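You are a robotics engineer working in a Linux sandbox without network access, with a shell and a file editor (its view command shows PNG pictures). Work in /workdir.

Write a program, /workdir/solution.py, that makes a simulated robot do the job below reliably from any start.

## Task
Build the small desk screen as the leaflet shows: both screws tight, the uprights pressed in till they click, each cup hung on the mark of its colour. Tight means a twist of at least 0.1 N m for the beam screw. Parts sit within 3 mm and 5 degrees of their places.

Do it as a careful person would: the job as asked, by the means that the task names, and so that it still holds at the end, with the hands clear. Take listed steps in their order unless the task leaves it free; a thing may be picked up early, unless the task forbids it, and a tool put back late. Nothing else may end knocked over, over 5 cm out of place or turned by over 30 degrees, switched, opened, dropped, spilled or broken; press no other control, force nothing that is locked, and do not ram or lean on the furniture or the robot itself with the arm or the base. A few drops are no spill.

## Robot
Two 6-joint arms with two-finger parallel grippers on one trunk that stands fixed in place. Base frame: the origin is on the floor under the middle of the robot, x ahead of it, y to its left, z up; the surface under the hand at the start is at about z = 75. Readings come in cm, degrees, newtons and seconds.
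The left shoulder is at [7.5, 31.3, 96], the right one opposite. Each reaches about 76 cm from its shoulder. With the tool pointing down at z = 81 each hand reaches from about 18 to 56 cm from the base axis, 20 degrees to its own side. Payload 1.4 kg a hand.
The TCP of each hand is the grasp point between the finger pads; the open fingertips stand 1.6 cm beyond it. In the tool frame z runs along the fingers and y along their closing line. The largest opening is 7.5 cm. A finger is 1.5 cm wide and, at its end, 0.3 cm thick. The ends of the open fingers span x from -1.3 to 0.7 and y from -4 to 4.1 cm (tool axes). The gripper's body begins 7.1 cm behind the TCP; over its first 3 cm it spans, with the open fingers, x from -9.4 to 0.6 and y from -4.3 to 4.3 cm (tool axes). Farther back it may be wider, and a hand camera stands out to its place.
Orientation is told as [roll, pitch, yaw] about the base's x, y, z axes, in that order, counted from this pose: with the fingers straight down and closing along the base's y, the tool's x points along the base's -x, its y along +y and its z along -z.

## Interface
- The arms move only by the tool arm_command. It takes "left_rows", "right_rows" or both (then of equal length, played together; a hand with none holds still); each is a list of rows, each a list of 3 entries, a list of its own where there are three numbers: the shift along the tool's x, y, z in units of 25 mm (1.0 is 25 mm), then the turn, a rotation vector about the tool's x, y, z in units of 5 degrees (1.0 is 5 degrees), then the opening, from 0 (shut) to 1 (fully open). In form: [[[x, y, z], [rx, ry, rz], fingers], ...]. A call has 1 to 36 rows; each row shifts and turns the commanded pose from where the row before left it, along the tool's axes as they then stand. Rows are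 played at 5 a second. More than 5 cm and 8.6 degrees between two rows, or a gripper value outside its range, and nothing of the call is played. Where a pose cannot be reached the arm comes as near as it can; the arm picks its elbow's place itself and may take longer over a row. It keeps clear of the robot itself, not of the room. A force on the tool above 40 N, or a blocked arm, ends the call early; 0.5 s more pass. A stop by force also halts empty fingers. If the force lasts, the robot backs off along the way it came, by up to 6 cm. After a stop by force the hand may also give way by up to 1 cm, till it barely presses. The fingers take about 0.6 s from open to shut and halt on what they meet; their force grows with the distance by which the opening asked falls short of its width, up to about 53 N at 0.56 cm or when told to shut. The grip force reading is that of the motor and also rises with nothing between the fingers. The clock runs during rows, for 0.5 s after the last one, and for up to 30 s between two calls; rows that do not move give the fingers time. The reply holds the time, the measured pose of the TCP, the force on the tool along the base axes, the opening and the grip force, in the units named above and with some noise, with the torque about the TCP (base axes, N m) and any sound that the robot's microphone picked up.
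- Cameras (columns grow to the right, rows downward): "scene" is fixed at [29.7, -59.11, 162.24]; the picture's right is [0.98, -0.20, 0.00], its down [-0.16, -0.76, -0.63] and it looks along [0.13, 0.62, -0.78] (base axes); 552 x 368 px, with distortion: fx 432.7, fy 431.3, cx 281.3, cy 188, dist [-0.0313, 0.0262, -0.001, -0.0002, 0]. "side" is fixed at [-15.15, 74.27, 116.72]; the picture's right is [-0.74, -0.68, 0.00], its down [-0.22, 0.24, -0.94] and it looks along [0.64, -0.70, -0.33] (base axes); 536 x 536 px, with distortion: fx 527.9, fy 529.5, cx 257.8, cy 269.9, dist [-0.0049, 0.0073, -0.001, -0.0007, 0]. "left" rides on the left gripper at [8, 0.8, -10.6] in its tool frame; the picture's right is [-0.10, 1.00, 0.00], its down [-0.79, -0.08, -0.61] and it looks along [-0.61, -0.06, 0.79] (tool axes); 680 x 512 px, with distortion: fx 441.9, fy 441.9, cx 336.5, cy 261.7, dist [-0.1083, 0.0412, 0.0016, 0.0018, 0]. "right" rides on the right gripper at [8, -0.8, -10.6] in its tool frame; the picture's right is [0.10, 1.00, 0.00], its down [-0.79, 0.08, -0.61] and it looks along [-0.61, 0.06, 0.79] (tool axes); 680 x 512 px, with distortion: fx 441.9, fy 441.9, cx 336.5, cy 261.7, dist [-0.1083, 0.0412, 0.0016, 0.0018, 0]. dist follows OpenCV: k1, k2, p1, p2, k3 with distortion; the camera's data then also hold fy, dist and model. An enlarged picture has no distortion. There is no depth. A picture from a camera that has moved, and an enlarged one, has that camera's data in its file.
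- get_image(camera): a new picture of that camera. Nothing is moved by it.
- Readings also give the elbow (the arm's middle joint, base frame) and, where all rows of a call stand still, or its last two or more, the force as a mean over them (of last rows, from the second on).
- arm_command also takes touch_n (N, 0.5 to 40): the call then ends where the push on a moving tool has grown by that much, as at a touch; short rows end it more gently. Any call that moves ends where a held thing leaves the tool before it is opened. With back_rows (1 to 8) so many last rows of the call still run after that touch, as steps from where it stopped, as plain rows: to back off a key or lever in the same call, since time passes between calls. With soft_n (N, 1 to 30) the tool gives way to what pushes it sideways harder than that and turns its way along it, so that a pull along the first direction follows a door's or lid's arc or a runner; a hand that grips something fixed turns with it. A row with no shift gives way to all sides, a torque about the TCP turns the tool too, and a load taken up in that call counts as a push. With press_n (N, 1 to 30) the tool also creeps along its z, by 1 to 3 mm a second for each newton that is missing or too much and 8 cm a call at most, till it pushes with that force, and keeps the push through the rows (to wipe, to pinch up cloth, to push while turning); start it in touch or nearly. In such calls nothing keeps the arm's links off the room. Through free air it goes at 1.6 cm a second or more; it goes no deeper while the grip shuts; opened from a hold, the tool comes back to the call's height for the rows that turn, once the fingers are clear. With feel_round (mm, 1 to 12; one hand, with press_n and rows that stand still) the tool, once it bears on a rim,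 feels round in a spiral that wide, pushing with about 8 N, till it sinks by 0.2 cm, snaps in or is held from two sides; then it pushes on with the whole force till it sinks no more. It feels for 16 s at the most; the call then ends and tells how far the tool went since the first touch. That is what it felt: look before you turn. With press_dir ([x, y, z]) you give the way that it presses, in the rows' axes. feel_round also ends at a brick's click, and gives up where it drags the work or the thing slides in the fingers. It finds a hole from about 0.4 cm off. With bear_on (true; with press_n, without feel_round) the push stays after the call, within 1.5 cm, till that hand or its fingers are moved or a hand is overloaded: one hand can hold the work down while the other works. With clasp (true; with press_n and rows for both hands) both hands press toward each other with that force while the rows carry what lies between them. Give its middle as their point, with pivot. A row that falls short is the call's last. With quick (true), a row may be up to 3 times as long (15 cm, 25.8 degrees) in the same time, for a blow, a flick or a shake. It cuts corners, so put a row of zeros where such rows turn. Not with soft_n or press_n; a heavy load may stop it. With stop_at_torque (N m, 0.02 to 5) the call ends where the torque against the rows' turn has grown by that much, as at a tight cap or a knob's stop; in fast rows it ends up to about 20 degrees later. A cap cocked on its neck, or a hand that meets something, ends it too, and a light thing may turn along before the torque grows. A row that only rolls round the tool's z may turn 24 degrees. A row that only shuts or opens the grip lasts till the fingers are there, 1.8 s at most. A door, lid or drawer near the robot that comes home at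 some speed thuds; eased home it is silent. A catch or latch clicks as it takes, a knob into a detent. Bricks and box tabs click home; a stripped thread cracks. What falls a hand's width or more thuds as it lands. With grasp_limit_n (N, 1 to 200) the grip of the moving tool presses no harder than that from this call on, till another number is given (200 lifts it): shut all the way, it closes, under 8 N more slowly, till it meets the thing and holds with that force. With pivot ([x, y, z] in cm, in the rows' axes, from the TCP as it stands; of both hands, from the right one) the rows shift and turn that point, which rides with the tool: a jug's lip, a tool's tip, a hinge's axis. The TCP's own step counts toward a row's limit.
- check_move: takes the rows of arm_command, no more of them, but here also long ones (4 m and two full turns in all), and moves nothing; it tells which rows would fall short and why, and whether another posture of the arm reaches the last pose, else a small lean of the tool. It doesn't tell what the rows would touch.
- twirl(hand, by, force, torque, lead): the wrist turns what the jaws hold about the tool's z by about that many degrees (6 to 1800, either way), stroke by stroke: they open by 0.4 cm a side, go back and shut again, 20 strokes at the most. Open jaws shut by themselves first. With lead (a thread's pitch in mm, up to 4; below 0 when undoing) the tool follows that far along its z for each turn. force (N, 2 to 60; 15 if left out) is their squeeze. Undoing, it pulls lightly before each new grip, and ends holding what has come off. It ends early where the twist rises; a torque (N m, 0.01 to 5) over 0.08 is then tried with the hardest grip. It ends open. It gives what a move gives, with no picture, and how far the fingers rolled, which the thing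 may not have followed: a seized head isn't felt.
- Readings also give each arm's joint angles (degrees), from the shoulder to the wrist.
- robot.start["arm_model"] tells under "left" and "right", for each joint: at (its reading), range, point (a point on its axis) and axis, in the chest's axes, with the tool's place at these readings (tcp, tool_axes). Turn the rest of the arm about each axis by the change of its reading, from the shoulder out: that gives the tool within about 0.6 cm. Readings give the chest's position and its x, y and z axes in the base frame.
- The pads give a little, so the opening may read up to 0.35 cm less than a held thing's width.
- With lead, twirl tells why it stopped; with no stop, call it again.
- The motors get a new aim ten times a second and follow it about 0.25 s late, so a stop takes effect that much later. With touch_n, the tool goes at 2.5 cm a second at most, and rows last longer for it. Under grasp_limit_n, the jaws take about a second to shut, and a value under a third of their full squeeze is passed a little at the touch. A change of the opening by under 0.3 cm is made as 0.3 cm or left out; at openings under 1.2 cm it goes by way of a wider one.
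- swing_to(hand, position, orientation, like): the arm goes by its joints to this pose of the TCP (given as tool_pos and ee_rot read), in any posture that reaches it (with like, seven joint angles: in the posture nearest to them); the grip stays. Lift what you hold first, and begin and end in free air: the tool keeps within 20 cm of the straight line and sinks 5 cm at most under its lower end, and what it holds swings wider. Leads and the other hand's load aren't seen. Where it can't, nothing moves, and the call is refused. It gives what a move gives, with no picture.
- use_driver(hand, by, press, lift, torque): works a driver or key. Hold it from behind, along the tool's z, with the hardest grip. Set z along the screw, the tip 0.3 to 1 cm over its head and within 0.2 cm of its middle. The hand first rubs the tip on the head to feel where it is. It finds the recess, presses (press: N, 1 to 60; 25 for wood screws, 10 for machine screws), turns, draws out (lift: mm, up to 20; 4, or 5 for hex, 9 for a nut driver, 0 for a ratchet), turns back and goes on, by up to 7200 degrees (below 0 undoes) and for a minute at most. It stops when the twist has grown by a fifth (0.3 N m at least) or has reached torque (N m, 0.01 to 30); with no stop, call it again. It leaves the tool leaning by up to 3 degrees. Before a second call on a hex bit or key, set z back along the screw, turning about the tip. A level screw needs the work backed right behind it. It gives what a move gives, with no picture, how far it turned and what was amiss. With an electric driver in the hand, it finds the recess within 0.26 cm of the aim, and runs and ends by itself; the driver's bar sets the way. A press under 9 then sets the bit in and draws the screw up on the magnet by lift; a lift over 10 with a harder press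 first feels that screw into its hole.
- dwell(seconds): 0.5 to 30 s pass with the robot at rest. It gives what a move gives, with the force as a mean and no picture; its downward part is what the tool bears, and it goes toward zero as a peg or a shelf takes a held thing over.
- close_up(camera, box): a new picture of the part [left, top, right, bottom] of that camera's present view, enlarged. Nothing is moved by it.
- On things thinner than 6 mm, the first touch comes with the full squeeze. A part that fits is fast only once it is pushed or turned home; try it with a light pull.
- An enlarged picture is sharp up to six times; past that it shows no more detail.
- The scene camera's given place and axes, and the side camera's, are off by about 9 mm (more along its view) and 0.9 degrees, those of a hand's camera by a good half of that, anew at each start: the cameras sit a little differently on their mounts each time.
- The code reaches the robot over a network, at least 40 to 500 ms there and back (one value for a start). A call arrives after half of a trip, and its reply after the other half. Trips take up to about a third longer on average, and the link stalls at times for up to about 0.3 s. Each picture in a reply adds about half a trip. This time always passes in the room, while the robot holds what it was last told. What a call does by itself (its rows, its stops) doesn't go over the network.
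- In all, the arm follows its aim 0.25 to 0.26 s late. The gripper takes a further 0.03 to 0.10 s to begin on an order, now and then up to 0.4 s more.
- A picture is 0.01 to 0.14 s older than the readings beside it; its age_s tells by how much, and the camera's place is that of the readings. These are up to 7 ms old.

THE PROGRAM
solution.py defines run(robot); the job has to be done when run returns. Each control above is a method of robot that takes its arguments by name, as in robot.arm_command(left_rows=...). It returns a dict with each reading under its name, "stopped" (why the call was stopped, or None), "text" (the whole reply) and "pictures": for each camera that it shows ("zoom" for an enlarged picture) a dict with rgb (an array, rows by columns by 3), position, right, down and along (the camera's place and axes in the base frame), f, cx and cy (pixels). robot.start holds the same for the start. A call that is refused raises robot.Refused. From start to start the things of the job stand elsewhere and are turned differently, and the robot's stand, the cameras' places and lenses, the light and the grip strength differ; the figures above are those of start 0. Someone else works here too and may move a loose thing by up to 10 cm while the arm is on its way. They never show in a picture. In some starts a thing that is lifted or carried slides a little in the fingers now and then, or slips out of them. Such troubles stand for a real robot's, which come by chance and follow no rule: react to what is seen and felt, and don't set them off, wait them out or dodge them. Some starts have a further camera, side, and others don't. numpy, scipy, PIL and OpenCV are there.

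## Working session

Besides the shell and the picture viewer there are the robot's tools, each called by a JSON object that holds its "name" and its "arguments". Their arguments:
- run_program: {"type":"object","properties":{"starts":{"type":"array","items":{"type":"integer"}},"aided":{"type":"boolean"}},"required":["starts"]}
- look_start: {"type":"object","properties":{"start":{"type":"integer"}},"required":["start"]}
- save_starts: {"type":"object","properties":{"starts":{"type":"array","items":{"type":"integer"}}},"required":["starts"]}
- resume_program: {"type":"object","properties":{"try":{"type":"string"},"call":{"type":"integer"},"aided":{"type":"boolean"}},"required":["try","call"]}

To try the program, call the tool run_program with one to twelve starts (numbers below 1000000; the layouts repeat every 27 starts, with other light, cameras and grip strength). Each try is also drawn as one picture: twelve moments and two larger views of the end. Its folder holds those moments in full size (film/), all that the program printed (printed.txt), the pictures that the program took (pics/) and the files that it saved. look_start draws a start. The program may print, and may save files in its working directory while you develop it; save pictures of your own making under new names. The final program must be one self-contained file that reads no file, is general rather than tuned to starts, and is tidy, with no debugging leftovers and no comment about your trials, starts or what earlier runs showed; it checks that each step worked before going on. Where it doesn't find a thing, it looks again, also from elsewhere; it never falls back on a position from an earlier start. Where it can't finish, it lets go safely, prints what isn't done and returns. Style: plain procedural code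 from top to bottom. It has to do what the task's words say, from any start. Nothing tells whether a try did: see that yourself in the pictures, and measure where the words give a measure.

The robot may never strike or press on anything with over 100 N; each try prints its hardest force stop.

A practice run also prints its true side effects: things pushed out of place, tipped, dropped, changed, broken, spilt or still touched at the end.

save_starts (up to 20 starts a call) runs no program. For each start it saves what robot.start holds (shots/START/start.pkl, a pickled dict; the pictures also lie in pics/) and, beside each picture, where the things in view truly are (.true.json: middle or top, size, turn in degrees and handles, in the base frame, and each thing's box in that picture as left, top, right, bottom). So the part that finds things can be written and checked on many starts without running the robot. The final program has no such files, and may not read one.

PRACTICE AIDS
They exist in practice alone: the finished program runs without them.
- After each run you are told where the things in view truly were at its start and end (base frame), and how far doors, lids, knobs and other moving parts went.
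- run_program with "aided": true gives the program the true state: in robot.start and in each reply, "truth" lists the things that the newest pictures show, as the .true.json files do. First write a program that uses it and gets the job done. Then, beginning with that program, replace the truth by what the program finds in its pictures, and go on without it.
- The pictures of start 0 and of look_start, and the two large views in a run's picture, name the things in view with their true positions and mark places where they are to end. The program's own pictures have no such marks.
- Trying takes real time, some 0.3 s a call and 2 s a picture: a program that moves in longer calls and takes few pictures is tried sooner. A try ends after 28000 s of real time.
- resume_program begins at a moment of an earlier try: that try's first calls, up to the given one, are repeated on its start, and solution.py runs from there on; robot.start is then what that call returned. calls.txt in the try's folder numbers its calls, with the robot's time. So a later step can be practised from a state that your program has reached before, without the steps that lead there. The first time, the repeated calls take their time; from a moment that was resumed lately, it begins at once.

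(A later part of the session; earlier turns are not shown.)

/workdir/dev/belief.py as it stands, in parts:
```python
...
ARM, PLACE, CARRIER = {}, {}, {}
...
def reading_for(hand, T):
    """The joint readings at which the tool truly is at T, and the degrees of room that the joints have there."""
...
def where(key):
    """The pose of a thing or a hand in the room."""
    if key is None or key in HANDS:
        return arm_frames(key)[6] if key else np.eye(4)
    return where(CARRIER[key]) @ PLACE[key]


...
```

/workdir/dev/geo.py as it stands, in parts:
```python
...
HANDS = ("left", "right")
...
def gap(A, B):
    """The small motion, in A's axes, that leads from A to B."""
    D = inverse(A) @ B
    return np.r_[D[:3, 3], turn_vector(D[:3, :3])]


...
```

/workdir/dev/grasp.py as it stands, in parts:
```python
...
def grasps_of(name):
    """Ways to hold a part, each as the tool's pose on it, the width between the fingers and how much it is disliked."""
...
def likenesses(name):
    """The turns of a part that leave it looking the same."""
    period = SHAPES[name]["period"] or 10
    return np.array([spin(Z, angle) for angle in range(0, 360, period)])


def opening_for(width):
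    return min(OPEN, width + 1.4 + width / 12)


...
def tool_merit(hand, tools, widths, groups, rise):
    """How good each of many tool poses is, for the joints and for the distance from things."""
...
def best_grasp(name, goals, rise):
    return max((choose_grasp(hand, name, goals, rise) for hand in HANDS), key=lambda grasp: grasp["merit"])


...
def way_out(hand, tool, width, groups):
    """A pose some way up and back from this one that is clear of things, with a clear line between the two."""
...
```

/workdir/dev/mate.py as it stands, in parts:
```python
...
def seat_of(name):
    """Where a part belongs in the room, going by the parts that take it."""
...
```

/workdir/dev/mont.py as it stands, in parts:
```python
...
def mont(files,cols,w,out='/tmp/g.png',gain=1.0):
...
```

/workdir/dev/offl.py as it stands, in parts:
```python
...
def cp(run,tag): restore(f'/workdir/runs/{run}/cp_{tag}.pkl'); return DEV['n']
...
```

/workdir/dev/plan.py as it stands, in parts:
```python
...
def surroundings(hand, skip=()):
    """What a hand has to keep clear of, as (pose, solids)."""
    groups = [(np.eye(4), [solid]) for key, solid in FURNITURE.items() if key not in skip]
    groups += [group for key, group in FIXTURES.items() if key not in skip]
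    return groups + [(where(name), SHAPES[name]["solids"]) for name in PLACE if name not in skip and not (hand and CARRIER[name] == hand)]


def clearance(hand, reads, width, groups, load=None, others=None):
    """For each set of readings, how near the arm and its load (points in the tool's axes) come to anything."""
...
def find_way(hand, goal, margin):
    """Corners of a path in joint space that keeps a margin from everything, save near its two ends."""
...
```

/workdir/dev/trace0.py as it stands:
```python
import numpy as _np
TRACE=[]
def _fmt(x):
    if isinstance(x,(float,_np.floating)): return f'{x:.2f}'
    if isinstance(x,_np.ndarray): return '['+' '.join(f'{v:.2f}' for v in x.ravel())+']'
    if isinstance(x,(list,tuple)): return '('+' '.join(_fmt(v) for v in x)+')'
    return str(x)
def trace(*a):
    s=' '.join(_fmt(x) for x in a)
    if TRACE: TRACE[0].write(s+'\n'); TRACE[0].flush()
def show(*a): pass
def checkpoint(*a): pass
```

View /tmp/g.png

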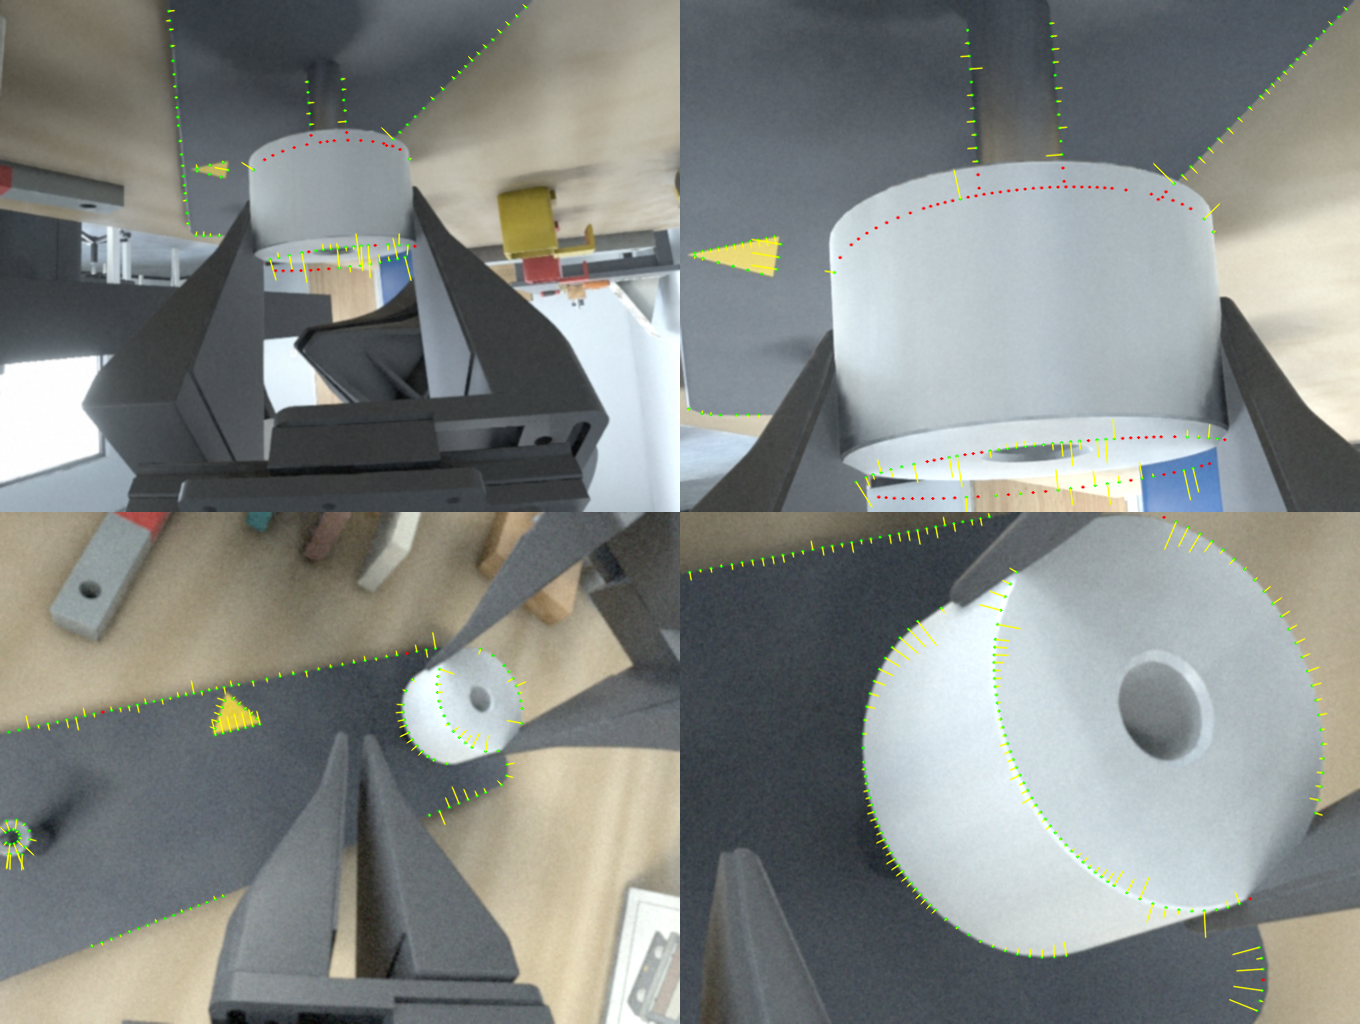

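```bash
cd /workdir/dev; W=125 ./tv 035_start4 "travel\|  dip\|LOWER\|viewpoint\|likely\|discover\|track" | sed -n '/===== screw 2/,$p' | head -60; echo; W=170 ./tv 035_start6 "travel\|  dip\|LOWER\|viewpoint\|likely\|discover\|track\|settle\|hardest" | sed -n '/in_screw 1/,$p' | head -48
```

```text
===== screw 2
  grasp left screw 2 merit 11.20 8.00 8.00 at [0.00 0.00 1.55] lean 0.00 1.10
  grasp right screw 2 merit -1315.14 -1088.95 8.00 at [0.00 0.00 1.55] lean 0.00 1.10
  is there screw 2 0.94
  is there screw 2 0.94
   settle left [-0.02 0.02 -0.02 -0.00 0.44 0.05] 9
  gripped screw 2 0.94 1.10 [0.02 -0.02 0.02 0.01 -0.44 -0.05]
  in hand screw 2 [-0.02 -0.04 0.01 1.56 0.65 -0.04] 0.94
  watch left screw 2 0.94 [0.23 -0.14 4.23 0.27 -0.26 -0.22]
  watch right screw 2 0.00 [0.23 -0.14 4.24 0.26 -0.30 -0.23]
   settle left [0.02 0.02 0.05 0.03 0.12 0.17] 6
  watch left screw 2 0.97 [0.15 0.03 2.17 0.12 -0.14 -0.43]
  SLIPPED screw 2 0.44 0.14 0.67 [-0.49 -0.06 0.03 -0.10 1.17 -0.05]
  watch right screw 2 0.67 [-0.34 -0.03 2.20 0.03 1.02 -0.48]
   settle left [0.02 0.02 0.02 -0.26 -1.27 1.24] 8
  SLIPPED screw 2 0.78 8.30 0.95 [0.65 0.08 -0.25 0.83 -1.31 0.13]
  watch left screw 2 0.95 [0.95 0.12 1.98 1.13 -0.12 -1.60]
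  watch right screw 2 0.57 [0.77 0.11 2.25 1.15 -0.42 -1.57]
   settle left [-0.01 0.04 0.02 -0.75 0.88 0.64] 6
  watch left screw 2 0.94 [0.14 -0.02 2.21 0.57 -0.83 -0.91]
  SLIPPED screw 2 0.47 2.02 0.72 [-0.86 -0.11 -0.38 0.08 1.77 -0.08]
  watch right screw 2 0.72 [-0.71 -0.11 1.81 0.66 0.94 -0.99]
   settle left [0.03 0.00 0.04 -1.33 -0.08 1.57] 5
  SLIPPED screw 2 0.37 3.32 0.93 [0.95 0.11 0.26 0.24 -1.76 0.11]
  watch left screw 2 0.93 [1.26 0.08 2.46 1.54 -1.81 -1.89]
  SLIPPED screw 2 0.65 4.53 0.87 [-0.62 -0.09 0.18 -0.17 0.55 -0.03]
  watch right screw 2 0.87 [0.64 0.01 2.62 1.37 -1.27 -1.92]
   settle left [0.00 -0.00 -0.01 -1.06 1.31 1.41] 9
  SLIPPED screw 2 0.63 11.99 0.96 [0.63 0.10 -0.19 -0.11 -0.33 0.09]
  watch left screw 2 0.96 [0.76 0.11 2.08 0.93 -1.69 -1.61]
  watch right screw 2 0.73 [0.52 0.12 2.40 1.17 -2.27 -1.58]
  watch left screw 2 0.93 [0.51 0.05 2.22 0.70 -2.35 -1.63]
  watch right screw 2 0.75 [0.50 0.06 2.22 0.73 -2.31 -1.65]
ENTER screw 2 0 False [0.50 0.06 2.22 0.73 -2.31 -1.65]
   settle left [-0.01 -0.02 -0.03 -0.73 0.92 1.89] 6
  watch left screw 2 0.93 [0.02 0.10 2.30 0.67 -0.91 -2.04]
  watch right screw 2 0.74 [0.02 0.10 2.29 0.68 -0.90 -2.05]
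   settle left [0.00 -0.02 -0.02 -0.60 1.41 1.72] 9
  watch left screw 2 0.93 [0.08 0.00 2.25 0.36 -1.47 -1.81]
  watch right screw 2 0.77 [0.07 -0.00 2.26 0.36 -1.49 -1.80]
   settle left [0.02 0.01 0.00 -0.52 1.20 1.54] 3
  watch left screw 2 0.93 [0.04 0.07 2.25 0.48 -1.28 -1.63]
  watch right screw 2 0.87 [0.04 0.07 2.25 0.48 -1.28 -1.62]
   settle left [0.04 -0.01 -0.02 -0.47 1.07 1.54] 3
  watch left screw 2 0.94 [-0.01 0.06 2.26 0.40 -1.13 -1.56]
  watch right screw 2 0.70 [-0.00 0.06 2.26 0.38 -1.14 -1.56]
  watch left screw 2 0.94 [-0.04 0.10 2.21 0.41 -1.17 -1.47]
  watch right screw 2 0.83 [-0.03 0.10 2.21 0.39 -1.18 -1.47]
ENTER screw 2 1 True [-0.03 0.10 2.21 0.39 -1.18 -1.47]
   settle left [0.01 0.05 0.04 -0.44 0.87 1.64] 15
  watch left screw 2 0.95 [0.27 0.08 2.22 0.40 -0.97 -1.94]
  watch right screw 2 0.66 [0.27 0.08 2.22 0.40 -0.97 -1.94]
   settle left [0.02 -0.01 0.02 -0.53 0.43 2.06] 4
  watch left screw 2 0.96 [0.13 0.14 2.24 0.48 -0.45 -2.20]
  SLIPPED screw 2 0.60 0.43 0.78 [-0.18 -0.02 -0.10 -0.01 1.32 -0.05]
  watch right screw 2 0.78 [-0.05 0.13 2.13 0.49 0.87 -2.24]
   settle left [0.02 0.01 0.03 -0.76 1.14 1.35] 12
  watch left screw 2 0.83 [0.40 0.12 2.32 2.07 0.56 -1.89]
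  watch right screw 2 0.74 [0.39 0.12 2.31 2.14 0.70 -1.90]
   settle left [0.03 -0.03 0.01 -1.94 0.34 1.48] 15

CHECKPOINT in_screw 1 call 451 t 810.30 cpu 83.62
STROKE h 0.35 ((80.90 15.00)) w 0.93 [0.04 0.09] head [0.38 0.03 1.66]
STROKE h 0.28 ((80.80 -107.00)) w 0.93 [0.07 0.05] head [0.31 -0.01 1.68]
STROKE h 0.24 ((80.80 134.00)) w 0.96 [0.09 0.09] head [0.29 0.03 1.72]
STROKE h 0.27 ((80.80 15.00)) w 0.93 [0.08 0.08] head [0.20 -0.02 1.75]
STROKE h 0.19 ((80.70 -107.00)) w 0.93 [0.10 0.07] head [0.17 0.00 1.73]
STROKE h 0.29 ((80.70 133.00)) w 0.96 [0.08 0.07] head [0.18 0.03 1.61]
STROKE h 0.18 ((80.70 14.00)) w 0.93 [0.06 0.08] head [0.24 0.01 1.61]
STROKE h 0.14 ((80.60 -107.00)) w 0.93 [0.08 0.06] head [0.24 -0.01 1.64]
STROKE h 0.19 ((80.60 134.00)) w 0.96 [0.07 0.09] head [0.19 0.00 1.61]
STROKE h 0.08 ((80.60 14.00)) w 0.93 [0.09 0.07] head [0.29 0.00 1.58]
STROKE h 0.12 ((80.50 -107.00)) w 0.93 [0.04 0.04] head [0.16 0.05 1.62]
STROKE h 0.03 ((80.50 132.00)) w 0.96 [0.04 0.08] head [0.33 -0.00 1.61]
STROKE h 0.00 ((80.50 13.00)) w 0.90 [0.07 0.08] head [0.20 0.03 1.62]
STROKE h 0.00 ((80.40 -111.00)) w 0.90 [0.05 0.05] head [0.39 0.06 1.60]
STROKE h -0.05 ((80.40 128.00)) w 0.93 [0.06 0.15] head [0.33 0.08 1.65]
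REPLY 645 arm_command stopped in row 2 (left hand): the held thing left the tool; the commanded pose is now the measured one
STOPPED left stopped in row 2 (left hand): the held thing left the tool; the commanded pose is now the measured one
STROKE h -0.05 ((80.40 128.00)) w 0.00 [] head [0.42 0.01 2.28]
STROKE h -0.07 ((80.40 67.00)) w 0.90 [0.25 0.25] head [0.21 0.04 1.63]
REPLY 666 arm_command stopped in row 2 (left hand): the held thing left the tool; the commanded pose is now the measured one
STOPPED left stopped in row 2 (left hand): the held thing left the tool; the commanded pose is now the measured one
STROKE h -0.03 ((80.40 67.00)) w 0.00 [] head [0.44 0.07 2.31]
STROKE h -0.05 ((80.40 66.00)) w 0.90 [0.13 0.20] head [0.07 0.05 1.66]
REPLY 686 arm_command stopped in row 2 (left hand): the held thing left the tool; the commanded pose is now the measured one
STOPPED left stopped in row 2 (left hand): the held thing left the tool; the commanded pose is now the measured one
STROKE h -0.01 ((80.40 66.00)) w 0.00 [] head [0.52 0.03 2.44]
STROKE h -0.01 ((80.40 65.00)) w 0.90 [0.06 0.23] head [0.11 0.03 1.66]
REPLY 710 arm_command stopped in row 2 (left hand): the held thing left the tool; the commanded pose is now the measured one
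STOPPED left stopped in row 2 (left hand): the held thing left the tool; the commanded pose is now the measured one
STROKE h -0.01 ((80.40 65.00)) w 0.00 [] head [0.37 0.03 2.33]
STROKE h -0.01 ((80.40 64.00)) w 0.90 [0.27 0.22] head [0.25 0.08 1.64]
REPLY 735 arm_command stopped in row 2 (left hand): the force on the tool passed its limit at 40 N (the readings are from after the stop); the commanded pose is now the m
STOPPED left stopped in row 2 (left hand): the force on the tool passed its limit at 40 N (the readings are from after the stop); the commanded pose is now the measured o
STROKE h 0.00 ((80.40 64.00)) w 0.00 [] head [0.67 0.12 2.50]
STROKE h 0.00 ((80.40 63.00)) w 0.90 [0.26 0.11] head [0.27 0.09 1.64]
STROKE h 0.01 ((80.40 63.00)) w 0.00 [] head [0.60 0.15 2.41]
STROKE h -0.03 ((80.40 63.00)) w 0.90 [0.21 0.16] head [0.17 0.09 1.65]
STROKE h 0.01 ((80.40 63.00)) w 0.00 [] head [0.43 0.06 2.36]
STROKE h -0.02 ((80.40 62.00)) w 0.90 [0.21 0.17] head [0.29 0.09 1.66]
STROKE h 0.01 ((80.40 62.00)) w 0.00 [] head [0.64 0.08 2.13]
PUT screw 1 False ((screw 1 [0.43 0.59 0.03] -0.00 0))
STROKE h -0.04 ((80.40 61.00)) w 0.90 [0.24 0.13] head [-0.04 0.05 1.65]
STROKE h 0.00 ((80.40 61.00)) w 0.90 [0.04 0.08 0.14] head [0.14 0.03 1.78]
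STROKE h 0.00 ((80.40 60.00)) w 0.90 [0.18 0.15] head [0.05 0.04 1.70]
STROKE h 0.00 ((80.40 60.00)) w 0.90 [0.23 0.14] head [0.10 0.02 1.69]
STROKE h 0.03 ((80.40 60.00)) w 0.00 [] head [0.23 0.01 2.24]
STROKE h 0.00 ((80.40 59.00)) w 0.90 [0.23 0.07] head [0.03 0.02 1.66]
```

```bash
cd /workdir/runs/035_start6; awk '/STROKE/{n++} n>=14 && n<=17' trace.txt | grep -v "pulse\|follow left [fs][op]" | cut -c1-130 | head -70; ls ov_06[2-6]* | tr '\n' ' '
```

```text
STROKE h 0.00 ((80.40 -111.00)) w 0.90 [0.05 0.05] head [0.39 0.06 1.60]
  track left 16 miss [0.02 0.01 -0.09 -0.17 -0.48 -0.81]
   follow left beam 354 0.98 4.23 [0.01 -0.02 -0.03 -0.01 0.07 -0.18] 
   follow left screw 1 181 0.96 1.97 [-0.01 -0.01 -0.06 0.01 -0.01 0.01] 
  SHOW 625 left 2 t 1118.80
   settle left [0.09 0.30 -0.01 -0.71 -0.07 1.41]
   settle left [0.10 0.11 -0.03 -1.28 -0.05 1.49]
   settle left [0.04 -0.01 -0.03 -1.64 0.14 1.46]
  track left 9 miss [-0.01 0.16 0.07 -0.23 -0.09 0.38]
  track left 9 miss [-0.02 -0.07 -0.09 0.09 -0.08 0.90]
STROKE h -0.05 ((80.40 128.00)) w 0.93 [0.06 0.15] head [0.33 0.08 1.65]
  track left 12 miss [0.01 -0.01 -0.02 -0.26 -0.44 -0.52]
   follow left beam 380 0.97 5.32 [0.02 -0.01 -0.03 0.00 0.00 -0.15] 
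   follow left screw 1 181 0.93 0.05 [0.01 -0.00 0.00 0.01 -0.01 0.00] 
  SHOW 637 left 2 t 1138.90
   settle left [0.00 0.24 -0.04 -0.92 0.10 1.04]
   settle left [0.05 0.09 -0.06 -1.32 0.04 1.20]
   settle left [0.05 -0.01 0.08 -1.68 0.00 1.17]
   settle left [0.04 -0.05 0.08 -1.79 0.06 1.15]
   settle left [-0.05 0.02 0.08 -1.63 0.24 1.16]
   settle left [0.02 -0.00 0.08 -1.68 0.09 1.18]
   settle left [-0.01 0.02 -0.03 -1.61 0.22 1.19]
REPLY 645 arm_command stopped in row 2 (left hand): the held thing left the tool; the commanded pose is now the measured one
STOPPED left stopped in row 2 (left hand): the held thing left the tool; the commanded pose is now the measured one
STROKE h -0.05 ((80.40 128.00)) w 0.00 [] head [0.42 0.01 2.28]
  track left 6 miss [0.02 0.04 -0.09 -0.40 -0.43 -0.71]
   follow left beam 362 0.99 0.99 [-0.00 -0.00 -0.02 0.02 0.00 -0.04] 
   follow left screw 1 181 0.93 1.86 [-0.01 -0.01 -0.03 0.02 -0.03 0.01] 
  SHOW 651 left 2 t 1156.20
   settle left [-0.08 0.26 -0.50 -0.92 0.33 1.30]
   settle left [0.01 0.14 -0.04 -1.42 -0.12 1.30]
   settle left [-0.02 0.03 -0.02 -1.75 -0.01 1.33]
  track left 9 miss [0.01 0.13 0.22 -0.22 0.17 1.48]
  track left 9 miss [-0.04 -0.03 -0.06 -0.13 0.29 1.59]
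STROKE h -0.07 ((80.40 67.00)) w 0.90 [0.25 0.25] head [0.21 0.04 1.63]
  track left 12 miss [-0.05 -0.02 -0.02 -0.19 -0.50 -0.50]
   follow left beam 381 0.98 8.32 [0.00 -0.02 -0.06 -0.01 -0.02 -0.10] 
   follow left screw 1 181 0.94 0.71 [0.01 -0.00 0.04 0.01 -0.01 -0.00] 
  SHOW 663 left 2 t 1176.50
   settle left [0.01 0.19 0.00 -1.31 -0.10 1.03]
   settle left [0.08 -0.03 0.01 -1.90 -0.20 1.09]
REPLY 666 arm_command stopped in row 2 (left hand): the held thing left the tool; the commanded pose is now the measured one
STOPPED left stopped in row 2 (left hand): the held thing left the tool; the commanded pose is now the measured one
ov_0625_left.jpg ov_0626_left.jpg ov_0637_left.jpg ov_0638_left.jpg ov_0651_left.jpg ov_0652_left.jpg ov_0663_left.jpg ov_0664_left.jpg 
```

```bash
cd /workdir/runs/035_start6; python3 -c "
import sys; sys.path.insert(0,'/workdir/dev')
import mont
mont.mont(['ov_0626_left.jpg','ov_0638_left.jpg','ov_0652_left.jpg','ov_0664_left.jpg'],2,600)"; cd ..; for s in 1 2 4 5; do grep -h STROKE 035_start$s/trace.txt | awk '/STROKE/{print}' | grep -B1 "\[[-0-9. ]* [-0-9.]* [-0-9.]*\] head\|w 0.00" | cut -c8-90 | head -14; echo; done
```

```text
h -0.02 ((80.40 65.00)) w 0.91 [0.20 0.18] head [0.13 0.10 1.73]
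h -0.03 ((80.40 65.00)) w 0.91 [0.18 0.17 0.27] head [0.39 0.07 1.80]
h -0.02 ((80.40 64.00)) w 0.91 [0.15 0.12 0.32] head [0.45 0.08 1.78]

h -0.02 ((80.40 98.00) (80.40 65.00)) w 0.91 [0.03 0.16] head [0.40 0.03 1.74]
h -0.02 ((80.40 97.00) (80.40 65.00)) w 0.94 [-0.01 0.19 0.18] head [0.43 0.03 1.81
h -0.01 ((80.40 98.00) (80.40 65.00)) w 0.94 [-0.08 0.24 0.15] head [0.44 0.06 1.84
h -0.00 ((80.40 78.00) (80.40 65.00)) w 0.88 [0.25 0.06 0.22] head [0.27 0.06 1.72]
h 0.00 ((80.40 59.00) (80.40 65.00)) w 0.91 [0.29 0.24 0.13] head [0.40 0.09 1.76]

h 0.06 ((80.40 130.00)) w 0.92 [0.06 0.17] head [0.09 -0.05 1.72]
h 0.04 ((80.40 130.00)) w 0.00 [0.02] head [0.36 -0.17 2.10]
h 0.02 ((80.40 76.00)) w 0.92 [0.25 0.22] head [-0.02 -0.04 1.70]
h 0.02 ((80.40 76.00)) w 0.92 [0.14 0.10 0.15] head [0.19 -0.10 1.81]
h 0.04 ((80.40 75.00)) w 0.92 [0.11 0.14 0.14] head [0.23 -0.09 1.82]
h 0.04 ((80.40 75.00)) w 0.92 [0.14 0.12 0.14] head [0.36 -0.07 1.80]
h 0.04 ((80.40 73.00)) w 0.92 [0.13 0.15 0.29] head [0.16 -0.06 1.73]
h 0.05 ((80.40 72.00)) w 0.92 [0.23 0.12 0.27] head [0.17 -0.07 1.74]

h 0.01 ((80.40 90.00) (80.40 72.00)) w 0.92 [0.15 0.26] head [0.21 -0.05 1.74]
h 0.03 ((80.40 90.00) (80.40 72.00)) w 0.00 [] head [0.54 -0.03 2.25]
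h 0.00 ((80.40 73.00) (80.40 72.00)) w 0.92 [0.20 0.15] head [0.06 -0.03 1.71]
h 0.01 ((80.40 73.00) (80.40 72.00)) w 0.00 [] head [0.25 -0.07 2.33]
h 0.00 ((80.40 71.00) (80.40 72.00)) w 0.92 [0.21 0.21] head [0.07 -0.07 1.72]

h 0.05 ((80.40 -146.00)) w 0.91 [0.05 0.21] head [-0.43 -0.25 1.91]
h 0.06 ((80.40 180.00)) w 0.91 [0.25 0.27 0.20] head [0.02 -0.40 1.78]
h 0.05 ((80.40 176.00)) w 0.91 [0.20 0.30 0.27] head [0.09 -0.41 1.77]

h -0.01 ((80.40 127.00)) w 0.90 [0.07 0.13] head [0.26 -0.01 1.74]
h -0.01 ((80.40 104.00)) w 0.90 [0.01 0.13 0.17] head [0.37 -0.01 1.83]
h -0.00 ((80.40 69.00)) w 0.91 [0.19 0.22 0.29] head [0.34 -0.00 1.83]
h 0.00 ((80.40 68.00)) w 0.91 [0.16 0.18 0.33] head [0.44 0.02 1.78]

h 0.00 ((80.40 135.00) (80.40 68.00)) w 0.89 [0.10 0.11] head [0.28 -0.00 1.71]
h -0.00 ((80.40 106.00) (80.40 68.00)) w 0.93 [0.17 0.22 0.23] head [0.43 0.01 1.81
h 0.00 ((80.40 105.00) (80.40 68.00)) w 0.93 [0.09 0.19 0.24] head [0.40 0.04 1.82]
```

View /tmp/g.png

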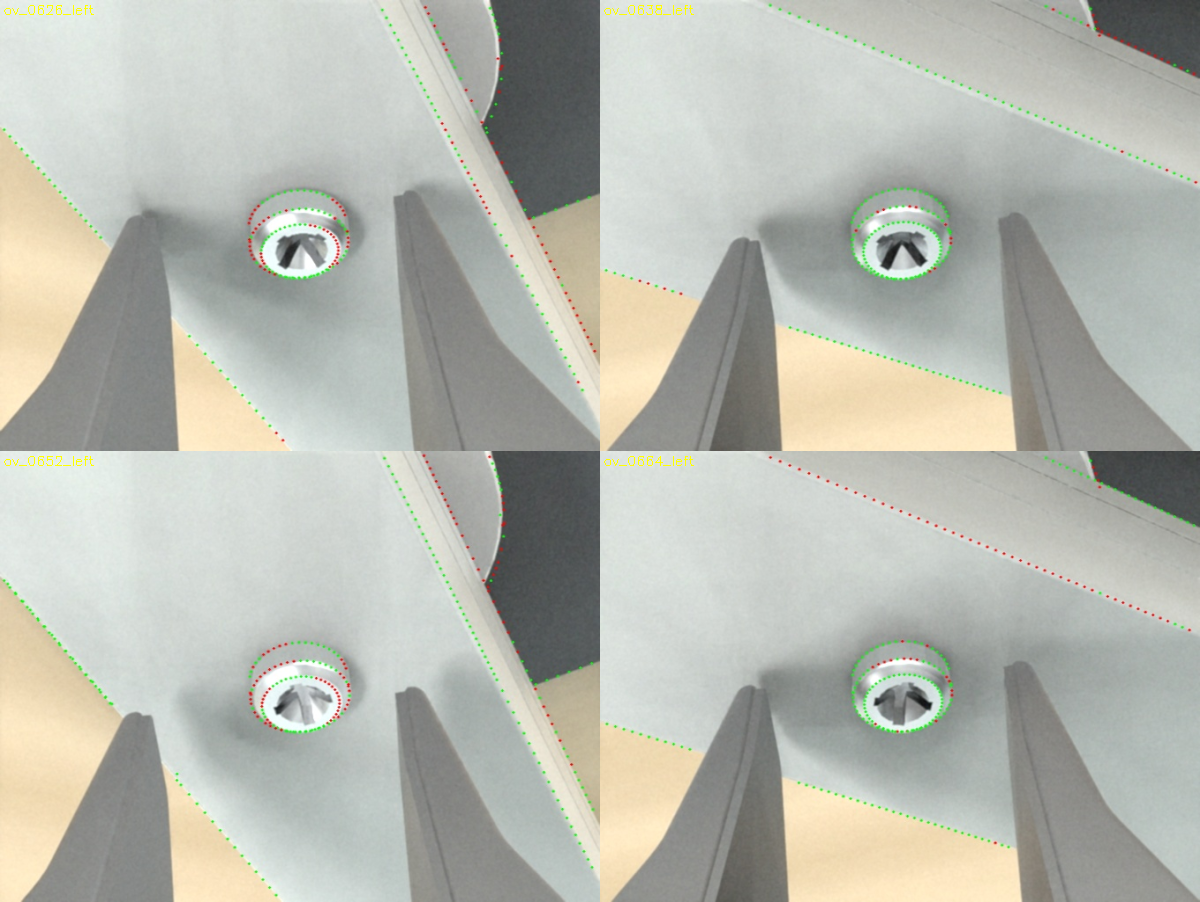

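```bash
cd /workdir/runs/035_start4; sed -n '/===== screw 2/,/ENTER screw 2 0/p' trace.txt | grep "SHOW\|viewpoint\|follow right" | cut -c1-110 | head -24; python3 -c "
import sys,glob; sys.path.insert(0,'/workdir/dev')
import mont
f=[x for x in sorted(glob.glob('ov_07*')) if x>'ov_0714'][:8]; print(f)
mont.mont(f[:6],3,520)"
```

```text
  SHOW 693 left 2 t 1344.50
  SHOW 696 left 2 t 1348.80
  SHOW 711 left 2 t 1371.40
  viewpoint right [31.44 -4.11 81.49] 5 [35.38 -26.95 97.83] 1.70 1.00
  SHOW 718 left 2 t 1390.40
   follow right foot 144 0.65 1.78 [-0.04 0.04 0.01 0.16 0.13 0.06] 
   follow right spacer 1 11 0.73 0.04 [0.01 -0.01 -0.01 -0.00 -0.02 0.01] REJECT
   follow right spacer 2 33 0.47 0.10 [0.00 -0.01 0.00 -0.00 -0.01 -0.00] REJECT
   follow right beam 369 0.55 12.10 [-0.03 -0.01 -0.03 0.31 0.25 0.19] 
   follow right screw 2 54 0.33 6.47 [-0.18 0.02 0.20 0.10 0.01 -0.00] REJECT
  SHOW 720 right 2 t 1390.40
  SHOW 728 left 2 t 1403.30
   follow right foot 143 0.84 1.87 [-0.02 0.01 0.00 0.11 0.08 0.07] 
   follow right spacer 1 13 0.57 0.08 [0.00 -0.01 -0.01 -0.00 -0.02 0.00] 
   follow right spacer 2 68 0.41 0.01 [0.00 -0.00 0.00 -0.00 -0.01 0.02] REJECT
   follow right beam 383 0.69 6.09 [-0.02 0.01 -0.01 0.11 0.12 0.08] 
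   follow right screw 2 54 0.67 0.66 [-0.49 -0.06 0.03 -0.10 1.17 -0.05] 
  SHOW 730 right 2 t 1403.30
  SHOW 739 left 2 t 1416.20
   follow right foot 143 0.87 0.50 [-0.01 0.00 -0.00 0.04 0.03 0.04] 
   follow right spacer 1 13 0.14 0.00 [0.00 -0.00 -0.00 0.00 -0.00 -0.00] REJECT
   follow right spacer 2 68 0.41 0.01 [-0.00 0.00 -0.00 0.00 -0.00 -0.00] REJECT
   follow right beam 399 0.81 2.04 [-0.02 0.02 0.00 0.02 0.05 0.02] 
   follow right screw 2 56 0.57 2.56 [-0.19 -0.00 0.27 0.01 -0.29 0.03] 
['ov_0718_left.jpg', 'ov_0719_left.jpg', 'ov_0720_right.jpg', 'ov_0721_right.jpg', 'ov_0728_left.jpg', 'ov_0729_left.jpg', 'ov_0730_right.jpg', 'ov_0731_right.jpg']
```

View /tmp/g.png

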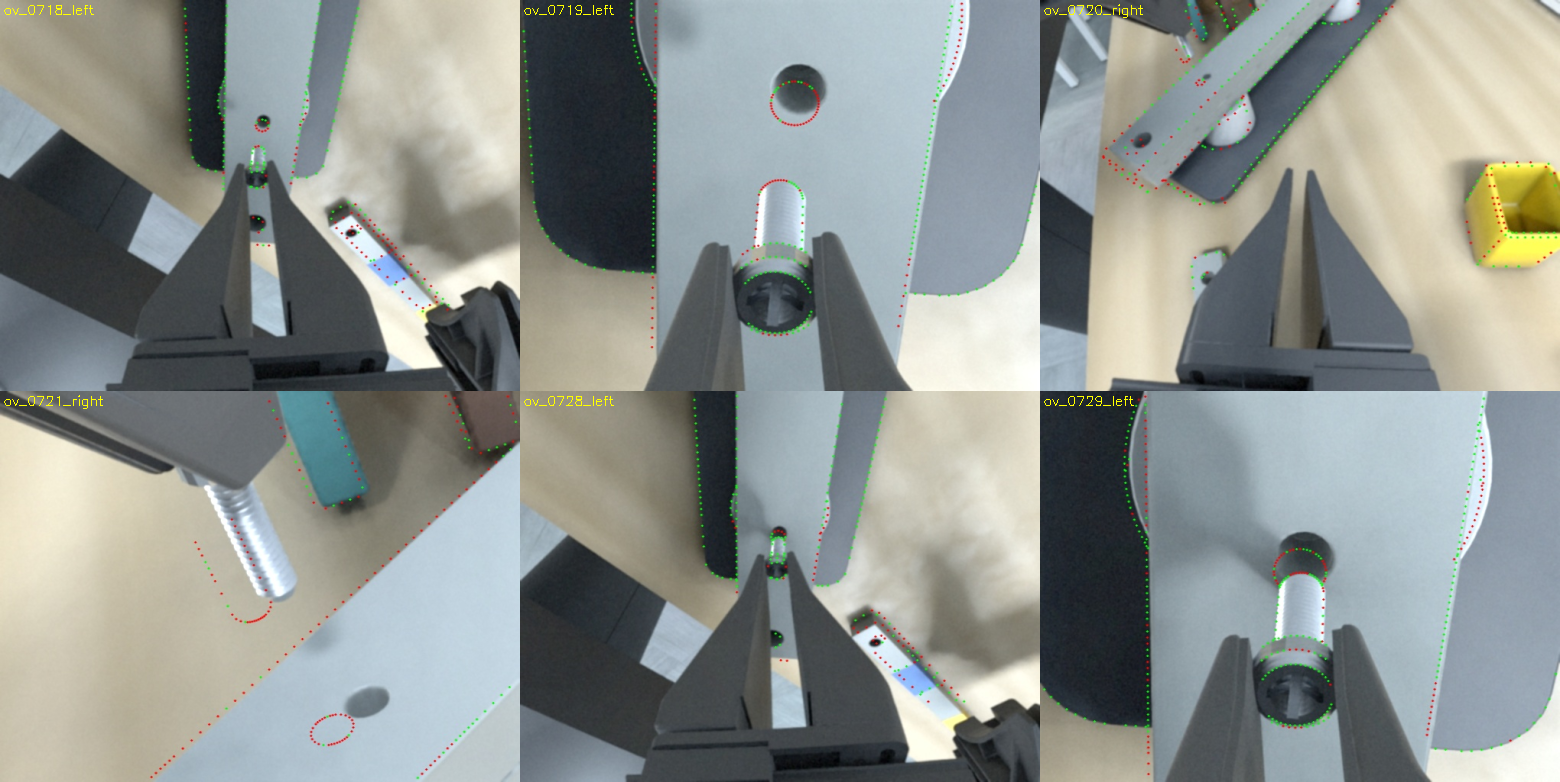

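```bash
cd /workdir/runs; grep -n "leant\|passed its limit\|was blocked\|thud" 035_start*/trace.txt | cut -c1-150; echo; n=$(grep -n "passed its limit" 035_start2/trace.txt | head -1 | cut -d: -f1); sed -n "$((n-14)),$((n+6))p" 035_start2/trace.txt | grep -v "follow\|pulse" | cut -c1-170; echo; n=$(grep -n "passed its limit" 035_start4/trace.txt | head -1 | cut -d: -f1); sed -n "$((n-8)),$((n+8))p" 035_start4/trace.txt | grep -v "follow\|pulse" | cut -c1-170
```

```text
035_start1/trace.txt:2892:REPLY 1518 arm_command heard: thud
035_start2/trace.txt:219:REPLY 44 arm_command stopped in row 1 (right hand): the force on the tool passed its limit at 40 N (the readings are from aft
035_start2/trace.txt:220:STOPPED right stopped in row 1 (right hand): the force on the tool passed its limit at 40 N (the readings are from after the 
035_start2/trace.txt:434:REPLY 165 arm_command stopped in row 6 (right hand): the arm was blocked; the commanded pose is now the measured one
035_start2/trace.txt:435:STOPPED right stopped in row 6 (right hand): the arm was blocked; the commanded pose is now the measured one
035_start3/trace.txt:382:REPLY 157 arm_command stopped in row 9 (right hand): the arm was blocked; the commanded pose is now the measured one
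035_start3/trace.txt:383:STOPPED right stopped in row 9 (right hand): the arm was blocked; the commanded pose is now the measured one
035_start3/trace.txt:388:REPLY 159 arm_command stopped in row 10 (right hand): the arm was blocked; the commanded pose is now the measured one
035_start3/trace.txt:389:STOPPED right stopped in row 10 (right hand): the arm was blocked; the commanded pose is now the measured one
035_start4/trace.txt:366:REPLY 148 arm_command stopped in row 6 (right hand): the arm was blocked; the commanded pose is now the measured one
035_start4/trace.txt:367:STOPPED right stopped in row 6 (right hand): the arm was blocked; the commanded pose is now the measured one
035_start4/trace.txt:372:REPLY 150 arm_command stopped in row 8 (right hand): the arm was blocked; the commanded pose is now the measured one
035_start4/trace.txt:373:STOPPED right stopped in row 8 (right hand): the arm was blocked; the commanded pose is now the measured one
035_start4/trace.txt:378:REPLY 152 arm_command stopped in row 8 (right hand): the arm was blocked; the commanded pose is now the measured one
035_start4/trace.txt:379:STOPPED right stopped in row 8 (right hand): the arm was blocked; the commanded pose is now the measured one
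035_start4/trace.txt:2051:REPLY 1018 arm_command stopped in row 26 (left hand): the force on the tool passed its limit at 40 N (the readings are from 
035_start4/trace.txt:2052:STOPPED left stopped in row 26 (left hand): the force on the tool passed its limit at 40 N (the readings are from after the 
035_start4/trace.txt:2054:REPLY 1020 arm_command heard: thud
035_start5/trace.txt:2464:REPLY 1325 arm_command left hand out of reach, approached as far as the arm can: row 1 (row 1: the arm would meet the other 
035_start5/trace.txt:2467:REPLY 1326 arm_command left hand out of reach, approached as far as the arm can: row 1 (row 1: the arm would meet the other 
035_start5/trace.txt:2470:REPLY 1327 arm_command left hand out of reach, approached as far as the arm can: row 1 (row 1: the arm would meet the other 
035_start5/trace.txt:2473:REPLY 1328 arm_command left hand out of reach, approached as far as the arm can: row 1 (row 1: the arm would meet the other 
035_start5/trace.txt:2476:REPLY 1329 arm_command left hand out of reach, approached as far as the arm can: row 1 (row 1: the arm would meet the other 
035_start5/trace.txt:2479:REPLY 1330 arm_command left hand out of reach, approached as far as the arm can: row 1 (row 1: the arm would meet the other 
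035_start5/trace.txt:2482:REPLY 1331 arm_command left hand out of reach, approached as far as the arm can: row 1 (row 1: the arm would meet the other 
035_start5/trace.txt:2485:REPLY 1332 arm_command left hand out of reach, approached as far as the arm can: row 1 (row 1: the arm would meet the other 
035_start5/trace.txt:2501:REPLY 1335 arm_command left hand out of reach, approached as far as the arm can: row 1 (row 1: the arm would meet the other 
035_start5/trace.txt:2503:REPLY 1336 arm_command left hand out of reach, approached as far as the arm can: row 1 (row 1: the arm would meet the other 
035_start5/trace.txt:2505:REPLY 1337 arm_command left hand out of reach, approached as far as the arm can: row 1 (row 1: the arm would meet the other 
035_start5/trace.txt:2507:REPLY 1338 arm_command left hand out of reach, approached as far as the arm can: row 1 (row 1: the arm would meet the other 
035_start5/trace.txt:2509:REPLY 1339 arm_command left hand out of reach, approached as far as the arm can: row 1 (row 1: the arm would meet the other 
035_start5/trace.txt:2526:REPLY 1342 arm_command left hand out of reach, approached as far as the arm can: row 4 (row 4: joint 4 at its end (1 is at t
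035_start5/trace.txt:2544:REPLY 1349 arm_command the left forearm leant on something, up to 61 N | hardest press of base, trunk or arm so far: 60 N | 
035_start5/trace.txt:2545:STOPPED left stopped in row 7 (left hand): the arm was blocked (forearm on the robot's body); the commanded pose is now the 
035_start5/trace.txt:2548:REPLY 1350 arm_command the left forearm leant on something, up to 12 N | hardest press of base, trunk or arm so far: 60 N
035_start5/trace.txt:2602:REPLY 1365 arm_command the right forearm leant on something, up to 6 N | hardest press of base, trunk or arm so far: 60 N
035_start5/trace.txt:2605:REPLY 1366 arm_command left hand out of reach, approached as far as the arm can: row 2 (row 2: joint 5, 6 at its end (1 is a
035_start5/trace.txt:2608:REPLY 1367 arm_command left hand out of reach, approached as far as the arm can: row 1 (row 1: joint 5, 6 at its end (1 is a
035_start5/trace.txt:2611:REPLY 1368 arm_command the right forearm leant on something, up to 14 N | hardest press of base, trunk or arm so far: 60 N
035_start6/trace.txt:1277:REPLY 735 arm_command stopped in row 2 (left hand): the force on the tool passed its limit at 40 N (the readings are from af
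035_start6/trace.txt:1278:STOPPED left stopped in row 2 (left hand): the force on the tool passed its limit at 40 N (the readings are from after the s

  is there beam 0.98
  track right 5 miss [-0.02 -0.30 0.01 0.34 0.27 -0.10]
  SHOW 40 right 1 t 108.10
  is there beam 1.00
  track right 4 miss [0.10 -0.38 0.16 0.35 0.21 -0.17]
   settle right [0.05 -0.15 0.32 0.16 0.14 0.01]
   settle right [-0.03 -0.16 0.03 0.29 -0.14 0.05]
   settle right [-0.01 -0.12 0.02 0.18 -0.21 0.13]
REPLY 44 arm_command stopped in row 1 (right hand): the force on the tool passed its limit at 40 N (the readings are from after the stop); the commanded pose is now the m
STOPPED right stopped in row 1 (right hand): the force on the tool passed its limit at 40 N (the readings are from after the stop); the commanded pose is now the measured
  gripped beam 3.99 4.00 [-0.03 -0.02 -0.13 0.07 0.10 -0.22]
  track right 5 miss [0.01 0.74 0.31 -0.64 -0.03 -0.01] beam [0.00 -0.25 -0.14 0.00 -0.16 0.01]
  track right 6 miss [-0.02 0.90 -0.09 -0.35 0.01 0.05] beam [0.00 -0.25 -0.15 0.01 -0.16 0.01]
  SHOW 48 right 1 t 121.30

  watch right screw 2 0.83 [0.00 -0.04 2.20 1.11 0.34 -6.32] sd [0.02 0.02 0.02 0.26 0.28 3.67]
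ENTER screw 2 5 True [0.00 -0.04 2.20 1.11 0.34 -6.32]
PUT screw 2 False ((screw 2 [-0.64 -0.67 0.14] -0.00 4))
  track left 7 miss [0.04 0.36 0.47 -0.48 -0.02 -0.07] screw 2 [0.00 -0.29 -0.15 0.12 0.13 0.02]
  travel left [-41.61 60.05 128.97 -84.85 -22.99 -87.08] corners 4
  track left 54 miss [1.52 -4.61 -2.03 0.17 2.18 -3.23] screw 2 [0.00 -0.37 -0.22 -0.92 -0.01 -0.16]
  SHOW 1017 left 1 t 1764.00
REPLY 1018 arm_command stopped in row 26 (left hand): the force on the tool passed its limit at 40 N (the readings are from after the stop); the commanded pose is now the
STOPPED left stopped in row 26 (left hand): the force on the tool passed its limit at 40 N (the readings are from after the stop); the commanded pose is now the measured 
  track left 25 miss [1.80 -9.95 -2.55 3.80 0.48 -1.02] screw 2 [0.00 -0.39 -0.23 -0.92 -0.01 -0.16]
REPLY 1020 arm_command heard: thud
  track left 15 miss [0.01 0.80 0.45 -0.11 -0.01 -0.20]
  SHOW 1022 left 1 t 1778.50
  is there screw 2 0.00
  viewpoint right [46.20 -9.31 75.81] 109 [37.98 -19.66 94.60] 1.65 1.00
```

```bash
cd /workdir/dev; sed -n '/===== upright 2/,/is there upright 2/p' ../runs/035_start1/trace.txt | grep travel | cut -c1-100; cat > t17.py <<'E'
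from offl import *
import time
cp('035_start1','done_upright 1'); name='upright 2'
g=best_grasp(name,seat_of(name)@likenesses(name),3.8); hand='left'
op=opening_for(g['width']); out=way_out(hand,where(name)@g['tool'],op,surroundings(hand)); ARM[hand]['grip']=op
goal=reading_for(hand,out)[0]; print(ARM[hand]['read'],goal,gap(where(name)@g['tool'],out),ARM['right']['read'])
gr=surroundings(hand); print(clearance(hand,np.array([ARM[hand]['read'],goal]),op,gr))
for i in range(4):
    t=time.time(); w=find_way(hand,goal,2.5); print(None if w is None else len(w),time.time()-t)
rs=np.linspace(ARM[hand]['read'],goal,15); print(clearance(hand,rs,op,gr))
cp('035_start1','done_upright 2'); name='brown slat'; seat=seat_of(name)
import trace0; trace0.TRACE.append(sys.stdout) if 0 else 0
for hand in HANDS:
    tools,w,d=grasps_of(name)
    m=tool_merit(hand,seat@tools,w,surroundings(hand,[name]),16.6).reshape(2,15,7)
    f=tool_merit(hand,where(name)@tools,w,surroundings(hand),4).reshape(2,15,7)
    print(hand); 
    for h in (0,1):
        for i,l in enumerate(range(-30,41,5)):
            if m[h,i].max()>-3 or f[h,i].max()>0 and l%10==0: print(h,l,np.clip(m[h,i],-99,9).round().astype(int),np.clip(f[h,i],-99,9).round().astype(int))
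E
python3 t17.py
```

```text
  travel left [-7.16 49.92 61.16 73.85 20.88 -82.75] corners None
  travel left [-7.16 49.92 61.16 73.85 20.88 -82.75] corners None
  travel left [-7.16 49.92 61.16 73.85 20.88 -82.75] corners None
  travel left [-7.16 49.92 61.16 73.85 20.88 -82.75] corners 4
[ 18.02  34.45 107.1   44.17 -50.28  49.7 ] [ -7.16  49.92  61.16  73.85  20.88 -82.75] [ 0. -0. -4.  0.  0.  0.] [-34.98  -0.31 105.08  64.91   0.3   -0.21]
[2.8  0.72]
None 3.2037479877471924
None 3.369105100631714
5 1.6663234233856201
None 3.311835527420044
[ 2.8   1.62  0.6  -0.27 -0.69 -0.72 -1.68 -2.34 -1.07 -1.41 -1.03 -1.46 -1.32 -0.94  0.72]
left
0 -20 [-29 -33 -38 -45 -53 -62 -74] [8 8 8 8 8 8 8]
0 -10 [-59 -58 -58 -60 -64 -69 -76] [8 8 8 8 8 8 8]
0 0 [-99 -96 -87 -82 -79 -79 -80] [8 8 8 8 8 8 8]
0 10 [-99 -99 -99 -99 -99 -99 -94] [8 8 8 8 8 8 8]
0 20 [-99 -99 -99 -99 -99 -99 -99] [6 8 8 8 8 8 8]
0 30 [-99 -99 -99 -99 -99 -99 -99] [-2  4  6  8  8  8  8]
1 -20 [-99 -99 -99 -99 -99 -99 -99] [8 8 8 8 8 8 8]
1 -10 [-99 -99 -99 -99 -99 -99 -98] [8 8 8 8 8 8 8]
1 0 [-99 -99 -99 -99 -99 -99 -90] [8 8 8 8 8 8 8]
1 10 [-99 -99 -99 -99 -99 -93 -90] [8 8 8 8 8 8 8]
1 20 [-98 -99 -86 -82 -83 -86 -92] [8 8 8 8 8 8 7]
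1 30 [-50 -53 -58 -64 -73 -84 -98] [8 8 8 8 7 5 3]
right
0 30 [-99 -99 -99 -99 -99 -99 -99] [  8   8   3 -99 -99 -99 -99]
0 40 [-99 -99 -99 -99 -99 -99 -99] [  8 -15 -27 -27 -30 -99 -99]
1 10 [-99 -99 -63 -17   3 -31 -53] [-99 -99 -99 -99 -99 -99 -99]
1 15 [-99 -47   3   6  -7 -41 -57] [-99 -99 -99 -99 -99 -99 -99]
1 20 [-31   6   8   8 -20 -43 -44] [-99 -99 -99 -99 -99 -99 -99]
1 25 [  8   8   8   6 -32 -55 -44] [-99 -99 -99 -99 -99 -99 -99]
1 30 [  8   8   8  -5 -41 -60 -37] [-99 -99 -99 -99 -99 -99 -99]
1 35 [  8   8   8 -13 -45 -51 -35] [-99 -99 -99 -99 -99 -99 -99]
1 40 [  8   8   8 -19 -45 -46 -31] [-99 -99 -99 -99 -99 -99 -99]
```

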